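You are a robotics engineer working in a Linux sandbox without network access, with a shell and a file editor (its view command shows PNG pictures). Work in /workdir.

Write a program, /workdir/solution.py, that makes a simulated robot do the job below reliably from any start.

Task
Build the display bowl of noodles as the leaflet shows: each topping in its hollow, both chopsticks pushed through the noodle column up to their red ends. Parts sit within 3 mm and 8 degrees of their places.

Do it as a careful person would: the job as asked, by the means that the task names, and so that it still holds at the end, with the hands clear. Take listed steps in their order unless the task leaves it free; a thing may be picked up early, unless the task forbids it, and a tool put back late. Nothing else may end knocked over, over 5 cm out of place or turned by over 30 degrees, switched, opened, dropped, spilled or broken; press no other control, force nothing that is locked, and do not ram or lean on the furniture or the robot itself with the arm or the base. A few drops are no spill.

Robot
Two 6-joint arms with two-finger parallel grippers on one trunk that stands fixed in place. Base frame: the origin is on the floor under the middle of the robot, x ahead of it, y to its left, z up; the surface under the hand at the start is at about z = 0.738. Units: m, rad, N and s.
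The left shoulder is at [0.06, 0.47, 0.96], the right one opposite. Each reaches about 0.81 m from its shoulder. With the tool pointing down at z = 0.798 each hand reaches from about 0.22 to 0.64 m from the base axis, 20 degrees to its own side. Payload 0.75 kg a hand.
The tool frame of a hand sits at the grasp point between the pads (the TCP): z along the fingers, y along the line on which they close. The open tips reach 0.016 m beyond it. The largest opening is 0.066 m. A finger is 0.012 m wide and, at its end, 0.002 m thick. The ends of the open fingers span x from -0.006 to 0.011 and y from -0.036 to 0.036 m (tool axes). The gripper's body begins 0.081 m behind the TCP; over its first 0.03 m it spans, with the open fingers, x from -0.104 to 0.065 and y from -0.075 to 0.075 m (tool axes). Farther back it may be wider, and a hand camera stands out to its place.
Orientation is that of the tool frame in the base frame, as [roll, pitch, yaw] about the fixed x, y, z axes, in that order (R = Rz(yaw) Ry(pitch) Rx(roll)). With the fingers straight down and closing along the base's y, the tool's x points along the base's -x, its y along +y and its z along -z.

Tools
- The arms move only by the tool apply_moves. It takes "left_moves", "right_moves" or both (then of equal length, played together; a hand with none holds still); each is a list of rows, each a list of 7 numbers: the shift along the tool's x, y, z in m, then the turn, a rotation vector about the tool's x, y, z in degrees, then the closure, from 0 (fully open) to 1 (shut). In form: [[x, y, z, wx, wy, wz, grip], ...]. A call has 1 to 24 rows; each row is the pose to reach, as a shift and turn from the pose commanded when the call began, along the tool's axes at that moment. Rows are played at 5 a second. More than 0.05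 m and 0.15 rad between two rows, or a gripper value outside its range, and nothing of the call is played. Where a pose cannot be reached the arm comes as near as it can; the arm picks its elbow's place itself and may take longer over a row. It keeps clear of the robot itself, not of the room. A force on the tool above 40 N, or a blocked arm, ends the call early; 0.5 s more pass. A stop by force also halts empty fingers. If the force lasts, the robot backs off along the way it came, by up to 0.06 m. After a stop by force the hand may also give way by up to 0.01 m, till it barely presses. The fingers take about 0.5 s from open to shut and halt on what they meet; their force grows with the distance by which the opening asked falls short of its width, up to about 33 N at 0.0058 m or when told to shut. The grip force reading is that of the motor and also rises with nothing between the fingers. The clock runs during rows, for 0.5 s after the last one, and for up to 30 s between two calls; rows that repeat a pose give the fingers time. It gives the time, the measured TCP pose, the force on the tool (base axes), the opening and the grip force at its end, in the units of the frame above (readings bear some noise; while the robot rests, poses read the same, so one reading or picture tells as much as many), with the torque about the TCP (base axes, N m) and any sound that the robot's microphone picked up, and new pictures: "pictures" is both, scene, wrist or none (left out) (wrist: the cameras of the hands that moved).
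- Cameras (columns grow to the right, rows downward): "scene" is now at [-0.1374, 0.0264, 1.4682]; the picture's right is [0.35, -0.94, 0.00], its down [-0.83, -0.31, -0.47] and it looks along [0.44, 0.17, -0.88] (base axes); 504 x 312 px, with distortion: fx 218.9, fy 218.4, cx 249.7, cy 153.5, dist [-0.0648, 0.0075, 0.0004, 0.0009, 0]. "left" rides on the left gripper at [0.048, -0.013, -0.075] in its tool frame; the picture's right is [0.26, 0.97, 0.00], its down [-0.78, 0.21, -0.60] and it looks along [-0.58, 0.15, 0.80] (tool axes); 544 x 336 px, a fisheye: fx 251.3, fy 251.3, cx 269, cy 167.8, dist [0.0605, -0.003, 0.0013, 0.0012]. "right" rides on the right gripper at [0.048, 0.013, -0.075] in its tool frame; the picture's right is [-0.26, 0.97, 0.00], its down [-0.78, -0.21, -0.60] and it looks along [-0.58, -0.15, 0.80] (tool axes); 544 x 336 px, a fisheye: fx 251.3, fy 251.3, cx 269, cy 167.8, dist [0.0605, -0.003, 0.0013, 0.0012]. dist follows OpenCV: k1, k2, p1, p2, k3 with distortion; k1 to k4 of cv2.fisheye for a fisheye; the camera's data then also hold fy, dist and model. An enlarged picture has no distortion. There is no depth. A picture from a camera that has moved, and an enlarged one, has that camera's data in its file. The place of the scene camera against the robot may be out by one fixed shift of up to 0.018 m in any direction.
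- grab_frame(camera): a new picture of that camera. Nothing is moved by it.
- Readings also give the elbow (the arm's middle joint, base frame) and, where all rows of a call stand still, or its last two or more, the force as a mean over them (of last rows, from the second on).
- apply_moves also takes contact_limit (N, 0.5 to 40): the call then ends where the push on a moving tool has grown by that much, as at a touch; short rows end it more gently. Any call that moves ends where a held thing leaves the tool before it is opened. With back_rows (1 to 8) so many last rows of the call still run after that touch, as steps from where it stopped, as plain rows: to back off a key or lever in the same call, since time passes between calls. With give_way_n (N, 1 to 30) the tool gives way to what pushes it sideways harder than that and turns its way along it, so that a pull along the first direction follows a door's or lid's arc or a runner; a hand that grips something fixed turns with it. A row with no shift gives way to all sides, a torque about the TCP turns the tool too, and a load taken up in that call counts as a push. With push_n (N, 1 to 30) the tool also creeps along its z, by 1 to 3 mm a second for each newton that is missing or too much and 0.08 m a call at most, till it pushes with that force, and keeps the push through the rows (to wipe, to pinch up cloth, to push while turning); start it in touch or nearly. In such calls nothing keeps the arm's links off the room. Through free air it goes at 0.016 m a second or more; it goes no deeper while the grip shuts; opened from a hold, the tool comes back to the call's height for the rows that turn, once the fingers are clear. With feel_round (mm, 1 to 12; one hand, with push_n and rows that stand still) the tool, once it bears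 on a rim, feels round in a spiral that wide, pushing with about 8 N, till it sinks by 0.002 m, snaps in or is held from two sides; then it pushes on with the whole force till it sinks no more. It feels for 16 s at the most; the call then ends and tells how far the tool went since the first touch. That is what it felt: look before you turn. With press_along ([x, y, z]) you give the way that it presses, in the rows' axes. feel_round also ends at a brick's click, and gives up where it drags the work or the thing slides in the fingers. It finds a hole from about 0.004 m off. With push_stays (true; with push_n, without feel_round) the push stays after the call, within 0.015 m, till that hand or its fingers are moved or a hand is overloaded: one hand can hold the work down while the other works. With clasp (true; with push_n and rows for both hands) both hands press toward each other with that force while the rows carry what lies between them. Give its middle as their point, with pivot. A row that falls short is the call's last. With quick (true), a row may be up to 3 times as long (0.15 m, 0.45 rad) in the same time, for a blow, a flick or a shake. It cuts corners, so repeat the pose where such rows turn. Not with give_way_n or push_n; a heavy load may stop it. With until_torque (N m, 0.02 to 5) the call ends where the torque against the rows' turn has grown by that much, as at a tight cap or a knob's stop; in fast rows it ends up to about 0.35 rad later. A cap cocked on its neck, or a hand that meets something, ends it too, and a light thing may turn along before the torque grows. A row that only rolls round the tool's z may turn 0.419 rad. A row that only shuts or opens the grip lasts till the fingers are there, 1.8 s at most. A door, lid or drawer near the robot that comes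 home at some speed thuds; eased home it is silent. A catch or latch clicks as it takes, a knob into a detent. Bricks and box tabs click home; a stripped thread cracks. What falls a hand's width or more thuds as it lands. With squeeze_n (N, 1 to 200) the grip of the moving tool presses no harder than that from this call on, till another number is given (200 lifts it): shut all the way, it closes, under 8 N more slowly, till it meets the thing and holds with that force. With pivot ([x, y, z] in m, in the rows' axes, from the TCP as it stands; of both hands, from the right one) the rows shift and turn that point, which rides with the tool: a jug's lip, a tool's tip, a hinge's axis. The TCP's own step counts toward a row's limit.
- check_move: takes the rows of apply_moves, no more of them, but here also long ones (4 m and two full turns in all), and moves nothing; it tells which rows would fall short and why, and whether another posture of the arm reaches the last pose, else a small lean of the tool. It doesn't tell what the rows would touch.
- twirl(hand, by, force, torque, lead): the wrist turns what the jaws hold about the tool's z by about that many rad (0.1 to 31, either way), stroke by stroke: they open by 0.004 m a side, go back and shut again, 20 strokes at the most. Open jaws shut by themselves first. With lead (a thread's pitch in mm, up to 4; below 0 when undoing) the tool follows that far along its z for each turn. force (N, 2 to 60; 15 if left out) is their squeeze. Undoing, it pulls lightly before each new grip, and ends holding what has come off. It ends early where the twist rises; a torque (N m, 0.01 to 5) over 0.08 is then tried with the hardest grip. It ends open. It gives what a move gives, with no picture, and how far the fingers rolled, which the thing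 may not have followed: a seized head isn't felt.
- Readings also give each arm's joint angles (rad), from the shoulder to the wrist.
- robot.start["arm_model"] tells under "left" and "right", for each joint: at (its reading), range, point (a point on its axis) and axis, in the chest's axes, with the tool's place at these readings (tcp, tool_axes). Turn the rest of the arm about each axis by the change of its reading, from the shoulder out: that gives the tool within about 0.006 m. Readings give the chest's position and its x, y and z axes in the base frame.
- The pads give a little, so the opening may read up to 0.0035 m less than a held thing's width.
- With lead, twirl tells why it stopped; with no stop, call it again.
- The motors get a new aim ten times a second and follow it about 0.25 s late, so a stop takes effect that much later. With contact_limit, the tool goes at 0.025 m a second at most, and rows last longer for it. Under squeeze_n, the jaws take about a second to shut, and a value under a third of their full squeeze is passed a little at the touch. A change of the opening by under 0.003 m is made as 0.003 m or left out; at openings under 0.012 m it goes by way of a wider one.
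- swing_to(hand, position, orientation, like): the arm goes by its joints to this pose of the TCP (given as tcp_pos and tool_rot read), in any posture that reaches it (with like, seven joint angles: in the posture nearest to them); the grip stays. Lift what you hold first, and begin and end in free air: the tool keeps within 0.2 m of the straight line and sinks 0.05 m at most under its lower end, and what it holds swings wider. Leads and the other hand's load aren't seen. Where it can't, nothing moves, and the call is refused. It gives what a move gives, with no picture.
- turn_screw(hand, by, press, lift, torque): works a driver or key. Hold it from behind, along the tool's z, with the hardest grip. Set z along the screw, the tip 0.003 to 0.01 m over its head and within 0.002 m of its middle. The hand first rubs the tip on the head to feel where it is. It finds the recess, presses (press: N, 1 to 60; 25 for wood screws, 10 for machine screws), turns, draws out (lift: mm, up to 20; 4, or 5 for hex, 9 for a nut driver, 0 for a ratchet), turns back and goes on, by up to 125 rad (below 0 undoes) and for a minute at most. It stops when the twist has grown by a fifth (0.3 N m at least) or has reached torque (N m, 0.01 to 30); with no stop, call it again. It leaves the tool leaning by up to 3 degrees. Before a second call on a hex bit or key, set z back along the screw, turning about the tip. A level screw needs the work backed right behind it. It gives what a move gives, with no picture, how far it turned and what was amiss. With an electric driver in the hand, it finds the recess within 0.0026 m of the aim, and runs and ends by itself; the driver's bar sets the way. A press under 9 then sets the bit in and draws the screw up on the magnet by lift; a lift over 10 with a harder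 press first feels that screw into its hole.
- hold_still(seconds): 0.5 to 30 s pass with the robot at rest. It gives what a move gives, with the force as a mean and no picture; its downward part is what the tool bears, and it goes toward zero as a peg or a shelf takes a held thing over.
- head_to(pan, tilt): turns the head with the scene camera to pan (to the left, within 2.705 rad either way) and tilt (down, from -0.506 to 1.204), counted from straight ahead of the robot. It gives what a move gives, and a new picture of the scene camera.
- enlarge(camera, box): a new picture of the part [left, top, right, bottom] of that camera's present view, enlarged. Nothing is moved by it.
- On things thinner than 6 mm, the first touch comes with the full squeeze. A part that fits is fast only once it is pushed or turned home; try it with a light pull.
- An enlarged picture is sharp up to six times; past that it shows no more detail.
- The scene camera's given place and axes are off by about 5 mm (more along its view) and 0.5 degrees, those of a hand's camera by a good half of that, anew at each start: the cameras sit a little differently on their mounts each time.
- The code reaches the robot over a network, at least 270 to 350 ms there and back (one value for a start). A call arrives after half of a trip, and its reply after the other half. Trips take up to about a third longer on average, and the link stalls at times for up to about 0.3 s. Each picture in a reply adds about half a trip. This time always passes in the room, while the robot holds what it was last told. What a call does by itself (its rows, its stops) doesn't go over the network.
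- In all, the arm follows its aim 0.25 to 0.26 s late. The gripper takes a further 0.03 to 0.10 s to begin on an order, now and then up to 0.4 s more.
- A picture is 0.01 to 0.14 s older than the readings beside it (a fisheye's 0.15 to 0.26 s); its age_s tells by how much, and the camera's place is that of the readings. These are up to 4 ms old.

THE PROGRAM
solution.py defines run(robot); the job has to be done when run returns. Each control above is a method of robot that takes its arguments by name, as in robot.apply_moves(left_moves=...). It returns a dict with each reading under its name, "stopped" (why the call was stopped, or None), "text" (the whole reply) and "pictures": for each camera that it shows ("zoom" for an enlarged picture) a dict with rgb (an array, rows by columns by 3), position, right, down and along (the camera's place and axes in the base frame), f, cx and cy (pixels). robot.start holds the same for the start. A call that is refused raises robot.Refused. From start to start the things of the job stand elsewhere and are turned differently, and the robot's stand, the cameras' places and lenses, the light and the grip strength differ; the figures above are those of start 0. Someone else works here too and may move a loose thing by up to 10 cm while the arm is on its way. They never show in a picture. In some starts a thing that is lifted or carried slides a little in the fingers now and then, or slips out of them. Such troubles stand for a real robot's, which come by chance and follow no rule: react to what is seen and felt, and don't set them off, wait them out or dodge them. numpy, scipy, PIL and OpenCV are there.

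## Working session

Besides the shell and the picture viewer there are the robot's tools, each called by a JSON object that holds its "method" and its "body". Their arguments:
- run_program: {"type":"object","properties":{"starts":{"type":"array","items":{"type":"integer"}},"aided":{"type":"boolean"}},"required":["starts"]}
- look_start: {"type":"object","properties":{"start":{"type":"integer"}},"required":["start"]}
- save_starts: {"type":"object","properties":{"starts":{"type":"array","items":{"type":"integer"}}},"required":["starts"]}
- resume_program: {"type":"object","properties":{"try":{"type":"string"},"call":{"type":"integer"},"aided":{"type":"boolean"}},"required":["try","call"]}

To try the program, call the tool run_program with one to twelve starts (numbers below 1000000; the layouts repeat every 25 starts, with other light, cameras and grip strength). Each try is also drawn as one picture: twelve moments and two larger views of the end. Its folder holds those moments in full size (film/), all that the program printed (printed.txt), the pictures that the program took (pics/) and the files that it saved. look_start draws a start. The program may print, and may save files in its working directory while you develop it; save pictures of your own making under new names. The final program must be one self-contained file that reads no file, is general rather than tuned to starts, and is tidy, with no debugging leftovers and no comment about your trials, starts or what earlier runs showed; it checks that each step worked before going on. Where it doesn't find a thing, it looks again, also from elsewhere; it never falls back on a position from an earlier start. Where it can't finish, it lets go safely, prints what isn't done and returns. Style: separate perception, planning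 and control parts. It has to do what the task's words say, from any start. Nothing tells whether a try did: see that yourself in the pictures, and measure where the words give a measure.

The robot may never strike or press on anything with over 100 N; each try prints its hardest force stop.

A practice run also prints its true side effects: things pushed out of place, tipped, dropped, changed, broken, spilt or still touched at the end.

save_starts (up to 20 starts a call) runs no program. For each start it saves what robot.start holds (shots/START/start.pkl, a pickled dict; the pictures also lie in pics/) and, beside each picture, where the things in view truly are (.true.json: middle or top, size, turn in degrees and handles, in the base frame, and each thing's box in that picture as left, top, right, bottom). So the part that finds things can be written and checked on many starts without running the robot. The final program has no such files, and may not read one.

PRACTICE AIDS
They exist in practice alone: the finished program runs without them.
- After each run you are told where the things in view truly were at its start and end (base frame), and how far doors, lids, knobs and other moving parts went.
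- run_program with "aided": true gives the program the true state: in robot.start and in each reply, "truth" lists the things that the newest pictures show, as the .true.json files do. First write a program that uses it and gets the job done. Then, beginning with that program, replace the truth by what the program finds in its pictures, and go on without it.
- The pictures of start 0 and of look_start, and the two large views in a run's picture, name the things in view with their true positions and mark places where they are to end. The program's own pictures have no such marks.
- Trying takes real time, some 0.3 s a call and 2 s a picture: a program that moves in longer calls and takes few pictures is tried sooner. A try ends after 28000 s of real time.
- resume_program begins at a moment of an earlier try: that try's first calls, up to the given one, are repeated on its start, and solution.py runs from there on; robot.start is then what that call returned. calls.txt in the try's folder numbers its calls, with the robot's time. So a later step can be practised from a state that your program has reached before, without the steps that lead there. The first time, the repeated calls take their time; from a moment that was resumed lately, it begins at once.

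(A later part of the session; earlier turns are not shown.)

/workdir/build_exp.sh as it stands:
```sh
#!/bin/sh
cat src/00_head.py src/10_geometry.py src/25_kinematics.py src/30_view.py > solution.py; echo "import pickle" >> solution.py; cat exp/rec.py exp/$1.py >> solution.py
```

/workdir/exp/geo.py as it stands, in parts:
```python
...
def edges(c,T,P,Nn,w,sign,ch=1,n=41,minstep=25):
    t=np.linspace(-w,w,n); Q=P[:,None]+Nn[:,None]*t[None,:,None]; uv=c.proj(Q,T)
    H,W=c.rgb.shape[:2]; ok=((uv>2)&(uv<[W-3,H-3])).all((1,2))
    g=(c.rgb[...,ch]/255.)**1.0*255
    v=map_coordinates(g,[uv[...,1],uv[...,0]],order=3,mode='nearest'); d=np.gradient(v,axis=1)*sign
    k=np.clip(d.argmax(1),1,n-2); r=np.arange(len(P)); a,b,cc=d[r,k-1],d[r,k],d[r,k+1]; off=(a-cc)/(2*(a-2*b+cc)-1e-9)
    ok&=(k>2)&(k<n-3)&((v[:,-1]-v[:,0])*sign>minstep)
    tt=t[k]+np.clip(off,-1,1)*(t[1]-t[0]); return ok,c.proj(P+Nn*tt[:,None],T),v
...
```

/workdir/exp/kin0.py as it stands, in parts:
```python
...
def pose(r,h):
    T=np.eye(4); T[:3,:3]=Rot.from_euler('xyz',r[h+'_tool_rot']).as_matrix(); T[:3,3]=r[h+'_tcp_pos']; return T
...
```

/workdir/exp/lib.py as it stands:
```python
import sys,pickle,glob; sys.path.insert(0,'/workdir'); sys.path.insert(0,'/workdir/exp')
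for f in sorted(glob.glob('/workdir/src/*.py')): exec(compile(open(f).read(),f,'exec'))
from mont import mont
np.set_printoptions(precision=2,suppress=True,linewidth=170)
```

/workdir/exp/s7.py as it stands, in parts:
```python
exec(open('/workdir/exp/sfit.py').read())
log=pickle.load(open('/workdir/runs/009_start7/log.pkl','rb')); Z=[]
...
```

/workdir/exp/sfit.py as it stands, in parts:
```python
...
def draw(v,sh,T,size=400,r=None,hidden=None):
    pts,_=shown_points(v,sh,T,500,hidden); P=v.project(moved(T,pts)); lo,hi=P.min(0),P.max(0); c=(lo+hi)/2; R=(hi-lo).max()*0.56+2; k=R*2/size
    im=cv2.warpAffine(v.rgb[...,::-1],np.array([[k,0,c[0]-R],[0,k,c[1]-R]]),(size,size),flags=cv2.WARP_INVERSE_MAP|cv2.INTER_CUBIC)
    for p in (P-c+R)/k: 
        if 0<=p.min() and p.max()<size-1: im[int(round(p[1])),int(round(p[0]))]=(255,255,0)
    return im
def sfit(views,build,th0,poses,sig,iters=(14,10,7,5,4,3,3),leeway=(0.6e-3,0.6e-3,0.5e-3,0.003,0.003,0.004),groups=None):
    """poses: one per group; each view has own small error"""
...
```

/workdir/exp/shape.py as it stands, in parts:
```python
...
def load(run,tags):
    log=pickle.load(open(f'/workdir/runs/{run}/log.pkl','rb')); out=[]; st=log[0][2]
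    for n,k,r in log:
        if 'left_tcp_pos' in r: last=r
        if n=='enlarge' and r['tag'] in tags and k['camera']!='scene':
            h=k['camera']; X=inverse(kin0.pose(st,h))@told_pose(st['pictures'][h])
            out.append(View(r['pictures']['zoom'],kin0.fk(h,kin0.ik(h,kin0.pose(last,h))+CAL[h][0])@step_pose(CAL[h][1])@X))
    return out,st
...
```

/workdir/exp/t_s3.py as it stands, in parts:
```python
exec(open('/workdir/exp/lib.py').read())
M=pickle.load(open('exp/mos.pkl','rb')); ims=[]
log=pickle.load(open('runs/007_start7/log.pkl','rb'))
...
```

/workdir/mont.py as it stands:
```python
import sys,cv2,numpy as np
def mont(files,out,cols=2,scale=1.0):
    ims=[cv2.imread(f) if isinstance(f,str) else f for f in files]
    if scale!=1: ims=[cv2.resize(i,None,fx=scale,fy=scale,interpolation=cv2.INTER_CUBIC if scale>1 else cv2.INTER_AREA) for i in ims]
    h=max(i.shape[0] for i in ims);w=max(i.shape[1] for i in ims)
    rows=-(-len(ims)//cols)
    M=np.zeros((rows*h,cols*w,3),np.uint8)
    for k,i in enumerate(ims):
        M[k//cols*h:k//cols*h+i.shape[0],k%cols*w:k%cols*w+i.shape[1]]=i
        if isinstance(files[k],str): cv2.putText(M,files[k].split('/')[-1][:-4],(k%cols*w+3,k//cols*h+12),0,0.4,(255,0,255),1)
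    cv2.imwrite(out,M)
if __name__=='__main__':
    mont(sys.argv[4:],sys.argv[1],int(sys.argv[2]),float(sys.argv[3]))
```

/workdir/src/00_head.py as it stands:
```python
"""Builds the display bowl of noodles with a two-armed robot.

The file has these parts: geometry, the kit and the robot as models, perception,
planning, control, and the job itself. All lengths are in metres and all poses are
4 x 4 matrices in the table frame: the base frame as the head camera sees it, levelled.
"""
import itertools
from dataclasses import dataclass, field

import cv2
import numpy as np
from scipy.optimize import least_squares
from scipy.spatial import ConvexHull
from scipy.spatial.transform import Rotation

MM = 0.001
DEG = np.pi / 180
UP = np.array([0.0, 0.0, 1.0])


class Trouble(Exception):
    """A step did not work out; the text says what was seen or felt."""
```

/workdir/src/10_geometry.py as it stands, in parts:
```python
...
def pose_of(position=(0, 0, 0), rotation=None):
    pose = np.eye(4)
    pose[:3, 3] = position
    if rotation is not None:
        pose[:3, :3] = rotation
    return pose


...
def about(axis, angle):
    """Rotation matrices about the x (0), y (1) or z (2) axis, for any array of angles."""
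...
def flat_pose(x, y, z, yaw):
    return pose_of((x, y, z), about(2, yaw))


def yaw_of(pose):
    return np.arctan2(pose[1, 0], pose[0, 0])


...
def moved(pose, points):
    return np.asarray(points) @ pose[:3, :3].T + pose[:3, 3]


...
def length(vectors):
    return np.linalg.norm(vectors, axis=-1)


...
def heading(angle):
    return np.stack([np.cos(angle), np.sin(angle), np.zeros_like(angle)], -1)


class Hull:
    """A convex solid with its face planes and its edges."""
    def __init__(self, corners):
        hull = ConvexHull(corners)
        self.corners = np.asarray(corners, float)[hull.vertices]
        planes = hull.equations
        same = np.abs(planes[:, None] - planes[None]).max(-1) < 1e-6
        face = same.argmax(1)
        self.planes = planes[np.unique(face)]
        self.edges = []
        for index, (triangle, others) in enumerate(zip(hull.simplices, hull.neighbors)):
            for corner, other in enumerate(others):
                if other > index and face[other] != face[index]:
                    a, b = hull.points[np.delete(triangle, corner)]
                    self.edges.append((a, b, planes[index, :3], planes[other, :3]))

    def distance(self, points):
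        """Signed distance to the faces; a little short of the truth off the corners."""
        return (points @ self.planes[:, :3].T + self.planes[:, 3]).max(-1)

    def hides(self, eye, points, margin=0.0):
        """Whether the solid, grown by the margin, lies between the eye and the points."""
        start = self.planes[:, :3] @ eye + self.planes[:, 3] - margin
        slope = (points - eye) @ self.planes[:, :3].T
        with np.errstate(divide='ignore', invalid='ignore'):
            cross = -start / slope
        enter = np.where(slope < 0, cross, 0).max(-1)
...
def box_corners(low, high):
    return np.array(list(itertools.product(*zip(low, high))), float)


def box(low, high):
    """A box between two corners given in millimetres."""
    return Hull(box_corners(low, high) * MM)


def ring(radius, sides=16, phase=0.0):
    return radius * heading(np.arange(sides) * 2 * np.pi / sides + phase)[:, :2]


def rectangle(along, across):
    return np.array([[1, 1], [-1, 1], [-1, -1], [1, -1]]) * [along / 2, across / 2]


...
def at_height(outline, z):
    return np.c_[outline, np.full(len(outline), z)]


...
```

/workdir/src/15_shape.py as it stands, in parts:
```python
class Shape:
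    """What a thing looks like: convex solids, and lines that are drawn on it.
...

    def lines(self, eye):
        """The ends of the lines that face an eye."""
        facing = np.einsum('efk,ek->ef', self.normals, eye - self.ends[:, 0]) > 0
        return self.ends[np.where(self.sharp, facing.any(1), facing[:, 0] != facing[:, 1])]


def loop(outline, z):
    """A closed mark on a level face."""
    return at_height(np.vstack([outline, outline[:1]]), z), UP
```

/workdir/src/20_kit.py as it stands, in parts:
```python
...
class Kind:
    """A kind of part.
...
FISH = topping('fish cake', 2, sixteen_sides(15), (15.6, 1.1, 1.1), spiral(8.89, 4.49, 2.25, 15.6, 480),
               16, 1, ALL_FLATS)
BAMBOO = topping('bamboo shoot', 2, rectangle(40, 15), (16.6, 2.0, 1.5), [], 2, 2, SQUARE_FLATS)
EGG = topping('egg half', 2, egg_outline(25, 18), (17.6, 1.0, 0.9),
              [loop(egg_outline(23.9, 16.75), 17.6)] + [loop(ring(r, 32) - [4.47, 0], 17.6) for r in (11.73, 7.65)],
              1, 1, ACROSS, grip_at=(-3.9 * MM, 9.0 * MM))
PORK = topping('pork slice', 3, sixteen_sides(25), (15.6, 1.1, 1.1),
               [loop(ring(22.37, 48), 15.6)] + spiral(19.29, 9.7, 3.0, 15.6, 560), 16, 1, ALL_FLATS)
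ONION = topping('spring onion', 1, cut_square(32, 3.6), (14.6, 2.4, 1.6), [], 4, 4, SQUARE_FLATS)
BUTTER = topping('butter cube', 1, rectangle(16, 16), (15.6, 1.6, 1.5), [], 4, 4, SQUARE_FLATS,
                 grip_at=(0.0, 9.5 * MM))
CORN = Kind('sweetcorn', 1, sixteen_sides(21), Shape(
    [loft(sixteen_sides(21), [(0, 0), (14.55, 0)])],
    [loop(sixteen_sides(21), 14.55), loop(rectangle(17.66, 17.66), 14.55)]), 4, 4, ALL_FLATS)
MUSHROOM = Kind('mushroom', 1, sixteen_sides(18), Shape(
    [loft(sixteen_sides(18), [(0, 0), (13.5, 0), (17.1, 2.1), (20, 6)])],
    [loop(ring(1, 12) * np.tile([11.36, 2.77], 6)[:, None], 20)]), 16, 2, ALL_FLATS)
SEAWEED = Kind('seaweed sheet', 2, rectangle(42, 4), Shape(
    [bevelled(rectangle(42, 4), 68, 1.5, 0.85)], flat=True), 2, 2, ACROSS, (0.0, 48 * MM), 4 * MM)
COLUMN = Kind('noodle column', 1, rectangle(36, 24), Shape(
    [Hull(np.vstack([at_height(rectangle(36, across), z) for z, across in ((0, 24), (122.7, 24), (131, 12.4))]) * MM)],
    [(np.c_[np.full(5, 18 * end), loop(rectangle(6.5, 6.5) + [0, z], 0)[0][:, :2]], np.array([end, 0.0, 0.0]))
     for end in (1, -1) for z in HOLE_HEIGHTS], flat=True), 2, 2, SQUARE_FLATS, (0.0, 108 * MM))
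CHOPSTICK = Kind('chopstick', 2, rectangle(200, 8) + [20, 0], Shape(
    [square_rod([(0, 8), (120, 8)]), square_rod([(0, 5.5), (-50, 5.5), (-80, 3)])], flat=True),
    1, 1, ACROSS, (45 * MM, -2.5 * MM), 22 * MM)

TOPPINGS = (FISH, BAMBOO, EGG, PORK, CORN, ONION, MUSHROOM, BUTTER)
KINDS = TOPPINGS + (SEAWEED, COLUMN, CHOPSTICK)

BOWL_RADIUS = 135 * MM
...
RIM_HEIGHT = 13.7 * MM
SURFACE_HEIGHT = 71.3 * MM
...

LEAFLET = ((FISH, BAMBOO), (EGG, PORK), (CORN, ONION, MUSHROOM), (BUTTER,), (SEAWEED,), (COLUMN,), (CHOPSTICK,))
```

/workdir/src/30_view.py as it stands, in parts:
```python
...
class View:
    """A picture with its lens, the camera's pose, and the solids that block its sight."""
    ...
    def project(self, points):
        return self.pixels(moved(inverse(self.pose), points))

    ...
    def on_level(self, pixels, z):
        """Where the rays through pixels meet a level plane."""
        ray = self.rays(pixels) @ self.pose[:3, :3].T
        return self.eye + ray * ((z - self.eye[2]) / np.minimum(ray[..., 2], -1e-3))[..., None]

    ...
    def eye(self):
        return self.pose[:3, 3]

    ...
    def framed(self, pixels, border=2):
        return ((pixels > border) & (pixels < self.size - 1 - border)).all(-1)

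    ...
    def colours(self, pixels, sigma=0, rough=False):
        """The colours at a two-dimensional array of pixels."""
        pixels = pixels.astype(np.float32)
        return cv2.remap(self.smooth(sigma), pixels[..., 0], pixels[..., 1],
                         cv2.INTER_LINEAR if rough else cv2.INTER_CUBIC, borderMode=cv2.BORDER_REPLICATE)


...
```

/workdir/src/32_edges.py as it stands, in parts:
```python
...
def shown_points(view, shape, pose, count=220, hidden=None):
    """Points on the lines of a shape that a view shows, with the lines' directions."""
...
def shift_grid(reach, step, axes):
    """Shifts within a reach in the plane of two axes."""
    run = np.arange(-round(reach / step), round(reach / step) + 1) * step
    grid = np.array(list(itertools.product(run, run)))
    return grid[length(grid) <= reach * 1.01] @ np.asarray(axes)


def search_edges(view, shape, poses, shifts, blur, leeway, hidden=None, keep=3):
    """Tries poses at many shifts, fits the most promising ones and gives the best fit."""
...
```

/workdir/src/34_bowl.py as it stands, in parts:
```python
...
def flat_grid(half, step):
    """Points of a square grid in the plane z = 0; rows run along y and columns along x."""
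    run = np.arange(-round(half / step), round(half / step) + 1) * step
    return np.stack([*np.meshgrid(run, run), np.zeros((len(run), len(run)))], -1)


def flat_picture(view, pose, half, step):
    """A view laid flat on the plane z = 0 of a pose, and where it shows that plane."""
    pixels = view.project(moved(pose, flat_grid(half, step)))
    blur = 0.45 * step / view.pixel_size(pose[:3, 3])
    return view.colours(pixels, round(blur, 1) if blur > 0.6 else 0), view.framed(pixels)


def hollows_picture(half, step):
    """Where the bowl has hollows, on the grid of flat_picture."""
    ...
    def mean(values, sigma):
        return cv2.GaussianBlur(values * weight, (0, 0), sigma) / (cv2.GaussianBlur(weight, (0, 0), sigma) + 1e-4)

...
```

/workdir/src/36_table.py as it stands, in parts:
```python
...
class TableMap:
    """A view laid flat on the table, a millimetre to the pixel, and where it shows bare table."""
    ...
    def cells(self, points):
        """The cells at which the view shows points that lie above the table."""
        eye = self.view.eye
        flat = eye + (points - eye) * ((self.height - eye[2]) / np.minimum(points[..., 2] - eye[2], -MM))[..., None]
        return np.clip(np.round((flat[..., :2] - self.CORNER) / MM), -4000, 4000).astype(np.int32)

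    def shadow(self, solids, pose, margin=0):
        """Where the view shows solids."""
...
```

View /workdir/pics/a.png

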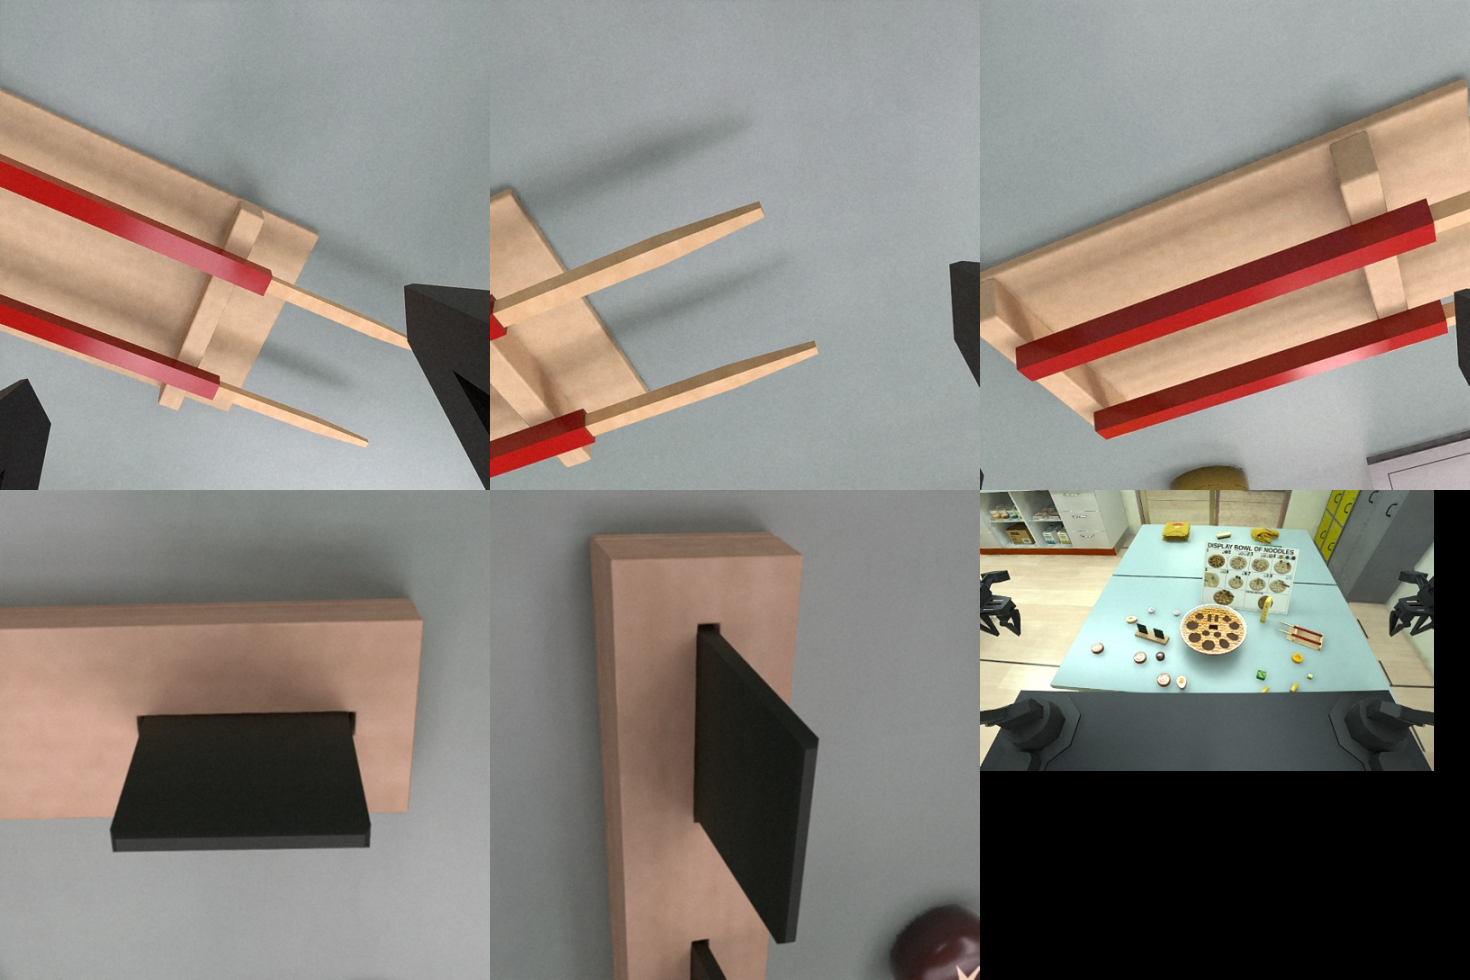

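```bash
cd /workdir && cat > exp/t_s4.py <<'E'
exec(open('/workdir/exp/sfit.py').read())
M=pickle.load(open('exp/mos.pkl','rb')); ims=[]
V=[];P=[]
for s,d in M.items():
    sea=[t for t in d['truth'] if 'seaweed' in t['name']]
    if len(sea)==2 and len(V)<5:
        c=np.mean([t['centre'] for t in sea],0); zt=d['bowl'][2,3]-SURFACE_HEIGHT; print(length(np.subtract(sea[0]['centre'],sea[1]['centre'])))
        V.append(View(d['pic'],d['pose'])); P.append(flat_pose(c[0],c[1],zt,sea[0]['yaw']*DEG))
rack=lambda L,W,H:Shape([box((-L/2,-W/2,0),(L/2,W/2,H))],flat=True)
sh,T=sfit(V,rack,dict(L=150,W=40,H=18),P,dict(L=10,W=10,H=10),iters=(8,6,4,3,3),groups=list(range(len(V))))
ims+=[draw(v,sh,t) for v,t in zip(V[:3],T)]
V=[];P=[]
for s in (0,2,3,5,11,16,17,18):
    d=M[s]; v=View(d['pic'],d['pose']); zt=d['bowl'][2,3]-SURFACE_HEIGHT; im=v.rgb.astype(float); red=(im[...,0]>2.2*im[...,1])&(im[...,0]>2.2*im[...,2])
    p=v.on_level(np.argwhere(red)[:,::-1],zt+0.025); p=p[(length(p[:,:2]-d['bowl'][:2,3])>0.2)&(p[:,1]<-0.1)&(p[:,1]>-0.65)]; c=p.mean(0); u=np.linalg.svd(p-c,full_matrices=False)[2][0]; u*=-np.sign(u[1]); print(s,np.abs((p-c)@[-u[1],u[0],0]).mean())
    V.append(v); P.append(flat_pose(*(c-u*0.06)[:2],zt,np.arctan2(u[1],u[0])))
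rest=lambda a,b,W,t,x1,x2,w,H,y:Shape([box((a,-W/2,0),(b,W/2,t)),box((x1-w/2,-W/2,t),(x1+w/2,W/2,H)),box((x2-w/2,-W/2,t),(x2+w/2,W/2,H))]+[Hull(h.corners+[0,sg*y*MM,0.022]) for h in CHOPSTICK.shape.solids for sg in (1,-1)],flat=True)
sh,T=sfit(V,rest,dict(a=-15,b=125,W=86,t=4,x1=13,x2=118,w=9,H=18,y=22),P,dict(a=9,b=9,W=9,t=3,x1=9,x2=9,w=4,H=1,y=5),iters=(8,6,4,3,3),groups=list(range(len(V))))
ims+=[draw(v,sh,t) for v,t in zip(V[:3],T)]
mont(ims,'pics/a.png',3,1)
E
python exp/t_s4.py; python - <<'E'
exec(open('/workdir/exp/lib.py').read())
M=pickle.load(open('exp/mos.pkl','rb')); d=M[5]; cv2.imwrite('pics/b.png',cv2.resize(d['raw']['rgb'][40:150,230:370,::-1],None,fx=6,fy=6,interpolation=cv2.INTER_CUBIC))
E
```

```text
0.08000000000000002
0.0795110055275369
0.08023091673413686
0.08030566605165543
0.08005623023850174
L=150.40(0.37)  W=39.81(0.33)  H=16.90(0.28) | pose [-0.92  2.55  0.39  0.03  0.48  2.78  0.27 -0.69 -1.06  2.75  0.67 -0.48 -1.    3.19  0.07 -0.39 -1.2   0.62  0.68 -0.88] med 0.10755773866638764
0 0.030345134130893268
2 0.02512766580713477
3 0.024963746014115776
5 0.0256664528225463
11 0.025067793871290076
16 0.027559179708201594
17 0.024569407428319895
18 0.024383368580807648
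a=-14.77(0.46)  b=126.77(0.55)  W=84.99(0.48)  t=4.79(0.34)  x1=14.82(0.42)  x2=120.57(0.46)  w=8.81(0.42)  H=17.88(0.58)  y=21.64(0.01) | pose [-2.03  2.89  0.49 -2.74 -0.9  -1.22 -0.54 -0.41 -2.76  0.32 -0.14 -0.17 -0.71  0.72 -0.04 -0.92 -1.52  0.43  0.37 -1.26 -0.82  1.64  0.19 -0.96 -1.9  -1.01  0.19  1.75
 -0.22 -0.67 -0.5   2.39] med 0.4406908774564943
```

View /workdir/pics/a.png

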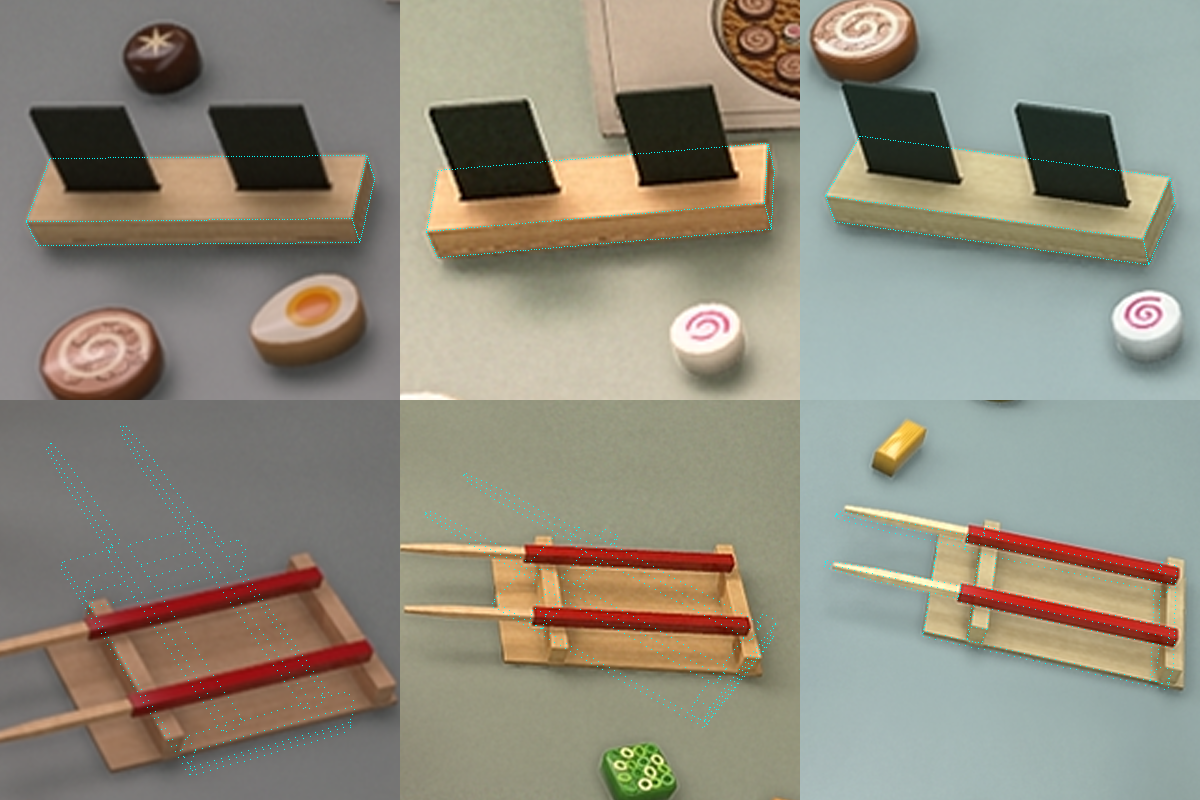

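View /workdir/pics/b.png

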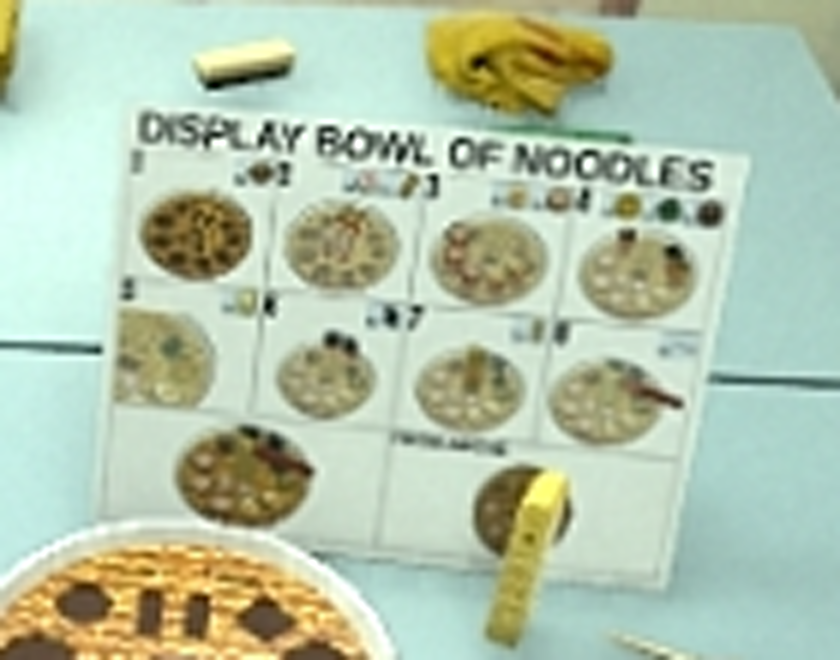

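```bash
cd /workdir && cat > exp/t_s5.py <<'E'
exec(open('/workdir/exp/sfit.py').read())
M=pickle.load(open('exp/mos.pkl','rb')); ims=[]
V=[];P=[]
for s in (3,5,11,17,18):
    d=M[s]; v=View(d['pic'],d['pose']); zt=d['bowl'][2,3]-SURFACE_HEIGHT; im=v.rgb.astype(float); red=(im[...,0]>2.6*im[...,1])&(im[...,0]>2.2*im[...,2])
    p=v.on_level(np.argwhere(red)[:,::-1],zt+0.023); p=p[length(p[:,:2]-d['bowl'][:2,3])>0.2]; p=p[length(p-np.median(p,0))<0.08]; c=p.mean(0); u=np.linalg.svd(p-c,full_matrices=False)[2][0]; u*=-np.sign(u[1])
    V.append(v); P.append(flat_pose(*(c-u*0.06)[:2],zt,np.arctan2(u[1],u[0])))
rest=lambda a,b,W,t,x1,x2,w,H,y:Shape([box((a,-W/2,0),(b,W/2,t)),box((x1-w/2,-W/2,t),(x1+w/2,W/2,H)),box((x2-w/2,-W/2,t),(x2+w/2,W/2,H))]+[Hull(h.corners+[0,sg*y*MM,0.022]) for h in CHOPSTICK.shape.solids for sg in (1,-1)],flat=True)
sh,T=sfit(V,rest,dict(a=-15,b=125,W=90,t=4,x1=15,x2=120,w=10,H=18,y=25),P,dict(a=9,b=9,W=9,t=3,x1=9,x2=9,w=4,H=1,y=5),iters=(8,6,4,3,3),groups=list(range(len(V))))
d=M[5]; v=View(d['raw'],d['pose']); zt=d['bowl'][2,3]-SURFACE_HEIGHT
px=(np.array([[92,528],[668,588],[130,100],[750,158]])+.5)/6-.5+[230,40]
def L(z): return flat_pose(z[0],z[1],zt,z[2])@pose_of((0,0,0),about(1,z[3]))
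r=least_squares(lambda z:(v.project(moved(L(z),[[0,z[4]/2,0],[0,-z[4]/2,0],[0,z[4]/2,z[5]],[0,-z[4]/2,z[5]]]))-px).ravel(),[0.7,-0.2,0,0.3,0.4,0.3]); print(r.x.round(3),r.fun)
T=L(r.x); G=np.stack(np.meshgrid(np.arange(.25,-.25,-.0005),np.arange(.36,-.02,-.0005)),-1); p=moved(T,np.dstack([0*G[...,0],G]))
a=v.colours(v.project(p)); m=View(d['pic'],d['pose']); q=m.project(p); b=m.colours(q); a=np.where(m.framed(q,14)[...,None],b,a); cv2.imwrite('pics/a.png',a[...,::-1])
E
python exp/t_s5.py
```

```text
a=-19.36(0.44)  b=125.00(9.00)  W=90.00(0.27)  t=3.67(0.31)  x1=10.29(0.44)  x2=120.57(0.43)  w=9.55(0.30)  H=17.83(0.46)  y=25.10(0.11) | pose [ 1.01  1.38  0.26 -0.06  0.31  1.52  0.41 -1.04  3.39  1.41  0.88 -1.85  0.79  1.18  0.19  0.23  4.9   2.2   0.29 -2.6 ] med 0.0807062169889072
[ 0.66 -0.19 -0.17  0.56  0.43  0.3 ] [ 0.24 -0.34  0.06  0.37 -0.21  0.24 -0.06 -0.26][ WARN:0@12.220] global loadsave.cpp:1063 imwrite_ Unsupported depth image for selected encoder is fallbacked to CV_8U.
```

View /workdir/pics/a.png

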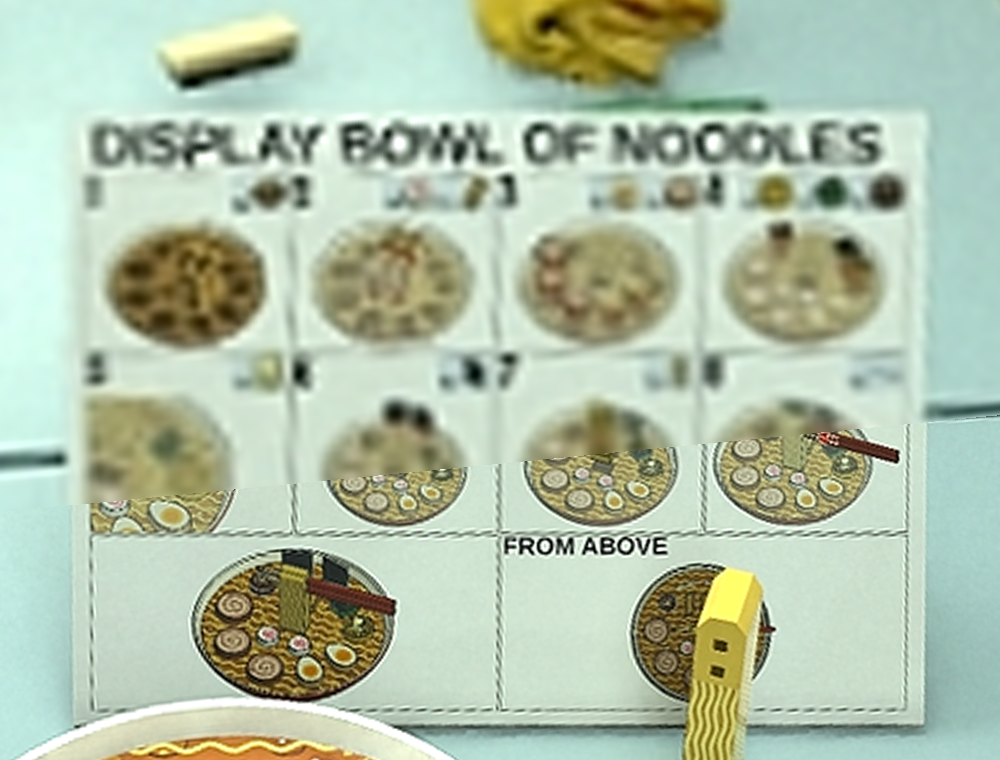

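```bash
cd /workdir && cat > exp/t_s6.py <<'E'
exec(open('/workdir/exp/lib.py').read()); import collections
M=pickle.load(open('exp/mos.pkl','rb')); S=collections.defaultdict(list)
def kind_of(n): return next((k for k in KINDS if k.name.split()[0] in n),None)
def tone(c): 
    l=np.log(c+10); return np.stack([l[...,0]-l[...,1],l[...,1]-l[...,2],l[...,:2].mean(-1)],-1)
for s,d in M.items():
    v=View(d['pic'],d['pose']); zt=d['bowl'][2,3]-SURFACE_HEIGHT; m=TableMap(v,zt,rectangle(0.3,0.7)+[0.47,d['bowl'][1,3]])
    pic,ok=flat_picture(v,d['bowl'],0.115,0.001); sel=(hollows_picture(0.115,0.001)==0)&(length(flat_grid(.115,.001))<.115); nood=pic[sel].mean(0)
    a=np.linspace(-1,1,50); rim=np.median(v.colours(v.project(moved(flat_pose(*d['bowl'][:3,3],0),0.126*heading(a)+[0,0,.008]))[None])[0],0)
    c=m.cells(d['bowl'][:3,3]*[1,1,0]+[0,0,zt]); g=m.ground[c[1],c[0]]; print(s,'noodle',tone(nood),'rim',tone(rim),'table',tone(g))
    for t in d['truth']:
        k=kind_of(t['name'])
        if k is None: continue
        T=flat_pose(*t['centre'][:2],t['foot_top_z'][0],t['yaw']*DEG); top=Hull(k.shape.corners*[.8,.8,.01]+[0,0,k.height*(.99 if k is not SEAWEED else .6)]); sh=m.shadow([top],T)&~m.bare
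        if sh.sum()<20 or length(T[:2,3]-d['bowl'][:2,3])<0.2 or T[0,3]<0.24: continue
        col=tone(m.picture[sh].mean(0))-tone(m.ground[sh].mean(0))+tone(g); S[k.name].append([col-tone(rim),col-tone(nood),col-[0,0,tone(g)[2]]])
for k,x in S.items():
    x=np.array(x); print(f'{k:14}',len(x),*[f'{x[:,i].mean(0)} sd {x[:,i].std(0)} |' for i in range(3)])
E
python exp/t_s6.py
```

```text
0 noodle [0.29 0.4  5.06] rim [0.13 0.09 5.07] table [0.03 0.02 4.43]
2 noodle [0.25 0.36 5.32] rim [0.16 0.19 5.21] table [0.04 0.16 4.7 ]
3 noodle [0.21 0.43 5.3 ] rim [0.   0.06 5.41] table [-0.1   0.02  4.69]
4 noodle [0.29 0.38 5.33] rim [0.1  0.11 5.38] table [-0.04  0.07  4.74]
5 noodle [0.18 0.44 5.39] rim [-0.02  0.14  5.43] table [-0.17  0.05  4.92]
8 noodle [0.23 0.49 5.21] rim [0.09 0.12 5.2 ] table [-0.03  0.05  4.68]
11 noodle [0.13 0.55 5.29] rim [-0.02  0.18  5.31] table [-0.14  0.12  4.52]
13 noodle [0.18 0.44 5.35] rim [0.03 0.15 5.42] table [-0.08  0.12  4.81]
15 noodle [0.2  0.29 5.37] rim [0.07 0.11 5.39] table [-0.05  0.1   4.89]
16 noodle [0.34 0.5  5.16] rim [0.15 0.17 5.15] table [0.   0.08 4.64]
17 noodle [0.28 0.34 5.24] rim [0.13 0.01 5.23] table [ 0.01 -0.06  4.74]
18 noodle [0.17 0.59 5.34] rim [0.03 0.25 5.31] table [-0.08  0.21  4.82]
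pork slice     36 [ 0.08  0.01 -0.49] sd [0.03 0.03 0.06] | [-0.08 -0.29 -0.47] sd [0.04 0.06 0.07] | [0.15 0.14 0.09] sd [0.05 0.06 0.1 ] |
egg half       23 [ 0.07  0.17 -0.37] sd [0.06 0.06 0.07] | [-0.09 -0.13 -0.36] sd [0.05 0.07 0.06] | [0.14 0.3  0.2 ] sd [0.06 0.04 0.07] |
fish cake      23 [ 0.06 -0.12 -0.4 ] sd [0.05 0.04 0.1 ] | [-0.1  -0.42 -0.38] sd [0.05 0.08 0.08] | [0.13 0.   0.18] sd [0.05 0.02 0.09] |
mushroom       12 [ 0.1   0.02 -0.94] sd [0.03 0.03 0.11] | [-0.06 -0.28 -0.92] sd [0.04 0.06 0.07] | [ 0.17  0.16 -0.36] sd [0.05 0.06 0.08] |
sweetcorn      12 [ 0.19  1.22 -0.42] sd [0.06 0.4  0.11] | [ 0.04  0.92 -0.41] sd [0.07 0.4  0.06] | [0.27 1.35 0.16] sd [0.08 0.44 0.08] |
spring onion   12 [-0.35  0.52 -0.74] sd [0.04 0.08 0.1 ] | [-0.51  0.21 -0.72] sd [0.06 0.09 0.07] | [-0.28  0.65 -0.16] sd [0.08 0.13 0.09] |
bamboo shoot   19 [ 0.18  0.46 -0.39] sd [0.05 0.1  0.08] | [ 0.03  0.15 -0.38] sd [0.08 0.15 0.07] | [0.26 0.6  0.21] sd [0.08 0.11 0.08] |
seaweed sheet  24 [-0.15  0.12 -2.02] sd [0.03 0.04 0.07] | [-0.31 -0.18 -2.01] sd [0.05 0.09 0.07] | [-0.08  0.26 -1.44] sd [0.07 0.07 0.13] |
butter cube    10 [-0.01  0.19 -0.26] sd [0.03 0.08 0.12] | [-0.17 -0.11 -0.24] sd [0.05 0.13 0.08] | [0.06 0.32 0.32] sd [0.06 0.09 0.08] |
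```

```bash
cd /workdir && python - <<'E'
p='src/20_kit.py'; s=open(p).read()
s=s.replace("""LEAFLET = ((FISH, BAMBOO), (EGG, PORK), (CORN, ONION, MUSHROOM), (BUTTER,), (SEAWEED,), (COLUMN,), (CHOPSTICK,))
""","""RIM_GRIP_RADIUS = 131 * MM


def bowl_solids():
    \"\"\"The bowl up to the noodles' surface, and its rim in pieces.\"\"\"
    foot, top = -SURFACE_HEIGHT / MM, RIM_HEIGHT / MM
    profile = ((66, foot), (98, foot + 20), (120, foot + 46), (131, 0))
    solids = [Hull(np.vstack([at_height(ring(radius, 32), z) for radius, z in profile]) * MM)]
    wall = [ring(radius, 24) for radius in (121, 132, 128, 136)]
    for k in range(24):
        solids.append(Hull(np.vstack([at_height(each[[k - 1, k]], z) for each, z in zip(wall, (0, 0, top, top))]) * MM))
    return solids


BOWL_SOLIDS = bowl_solids()

STEPS = ((FISH, BAMBOO), (EGG, PORK), (CORN, ONION, MUSHROOM), (BUTTER,), (SEAWEED,), (COLUMN,), (CHOPSTICK,))
""")
s=s.replace("""TOPPINGS = (FISH,""","""

def leaflet_shape():
    \"\"\"A board that leans back, with a bowl printed in each of its panels.\"\"\"
    lean = about(1, 32 * DEG)
    bowls = [(103, 47, 50, 38), (-100, 43, 35, 35), (52, 126, 36, 28), (-50, 128, 38, 30), (-145, 129, 39, 31)]
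    bowls += [(y, 219, 40, 31) for y in (156, 54, -49, -153)]
    chains = [ring(1, 24) * [wide, high] + [y, z] for y, z, wide, high in bowls] + [rectangle(425, 303) + [0, 151]]
    marks = [(np.roll(loop(chain, 0)[0], 1, 1) @ lean.T, -lean[:, 0]) for chain in chains]
    board = box_corners((1, -212, 0), (5, 212, 303)) @ lean.T
    return Shape([Hull(np.vstack([board, board * [1, 1, 0]]) * MM)], marks)


def fixture(name, along, across, shape, looks):
    return Kind(name, 1, rectangle(along, across), shape, looks, looks, ())


RACK = fixture('seaweed rack', 150, 40, Shape([box((-75, -20, 0), (75, 20, 16.5))], flat=True), 2)
REST = fixture('chopstick rest', 145, 90, Shape(
    [box((-72, -45, 0), (73, 45, 4)), box((-47, -45, 4), (-37, 45, 18)), box((63, -45, 4), (73, 45, 18))], flat=True), 1)
LEAFLET = fixture('leaflet', 10, 425, leaflet_shape(), 1)

TOPPINGS = (FISH,""").replace("22 * MM)\n\n\n\ndef leaflet","22 * MM)\n\n\ndef leaflet")
open(p,'w').write(s)
p='src/10_geometry.py'; s=open(p).read()
s=s.replace("""                    self.edges.append((a, b, planes[index, :3], planes[other, :3]))

""","""                    self.edges.append((a, b, planes[index, :3], planes[other, :3]))
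        self.middle = self.corners.mean(0)
        self.radius = length(self.corners - self.middle).max()

    @cached_property
    def skeleton(self):
        \"\"\"Points along the edges.\"\"\"
        gap = max(2.5 * MM, self.radius / 10)
        inner = [np.linspace(a, b, int(length(b - a) / gap) + 2)[1:-1] for a, b, _, _ in self.edges]
        return np.vstack([self.corners] + inner)

""")
open(p,'w').write(s)
p='src/00_head.py'; s=open(p).read()
s=s.replace("from dataclasses import dataclass, field\n","from dataclasses import dataclass, field\nfrom functools import cached_property, lru_cache\n")
open(p,'w').write(s)
p='src/15_shape.py'; s=open(p).read()
s=s.replace("""    def lines(self, eye):""","""    @cached_property
    def filling(self):
        \"\"\"Some points that are spread through the solids.\"\"\"
        low, high = self.corners.min(0), self.corners.max(0)
        points = np.random.default_rng(0).uniform(low, high, (3000, 3))
        return points[np.min([solid.distance(points) for solid in self.solids], 0) < -1 * MM][:60]

    def lines(self, eye):""")
open(p,'w').write(s)
E
cat > exp/t_s7.py <<'E'
exec(open('/workdir/exp/lib.py').read())
from scipy.optimize import least_squares
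log=pickle.load(open('runs/006_start7/log.pkl','rb'))
M=pickle.load(open('exp/mos.pkl','rb')); ims=[]
import time
for s in (0,2,5,13,15,18):
    d=M[s]; v=View(d['raw'],d['pose']); zt=d['bowl'][2,3]-SURFACE_HEIGHT; t0=time.time()
    f=search_edges(v,LEAFLET.shape,[flat_pose(0.78,d['bowl'][1,3],zt,a*DEG) for a in range(-20,21,4)],shift_grid(0.24,0.008,np.eye(3)[:2]),5*MM,np.r_[.02,.02,.001,.002,.002,.1])
    print(s,round(f.support,2),f.pose[:3,3],yaw_of(f.pose)/DEG,time.time()-t0,d['bowl'][:2,3])
    im=cv2.resize(v.rgb[...,::-1],None,fx=3,fy=3,interpolation=cv2.INTER_CUBIC)
    for p in v.project(moved(f.pose,shown_points(v,LEAFLET.shape,f.pose,900)[0])): im[int(p[1]*3+1.5),int(p[0]*3+1.5)]=(255,0,255)
    for h in BOWL_SOLIDS[:1]+BOWL_SOLIDS[1::3]:
        for p in v.project(moved(d['bowl'],h.skeleton)): im[int(p[1]*3+1.5),int(p[0]*3+1.5)]=(255,255,0)
    ims.append(im[100:620,520:1040])
mont(ims,'pics/a.png',3,1)
E
python exp/t_s7.py
```

```text
0 0.64 [0.67 0.09 0.74] -1.8637204898409128 0.5391969680786133 [0.47 0.08]
2 0.66 [0.71 0.13 0.74] 2.6665959583020586 0.5024096965789795 [0.44 0.02]
5 0.64 [ 0.65 -0.19  0.74] -9.048291965714931 0.5355737209320068 [ 0.47 -0.04]
13 0.65 [ 0.77 -0.15  0.73] 4.360076477417962 0.5138700008392334 [ 0.58 -0.17]
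15 0.7 [ 0.72 -0.04  0.74] 3.628051507067464 0.46341633796691895 [ 0.44 -0.12]
18 0.64 [ 0.69 -0.04  0.74] 0.4585673091966334 0.5556724071502686 [ 0.5  -0.01]
```

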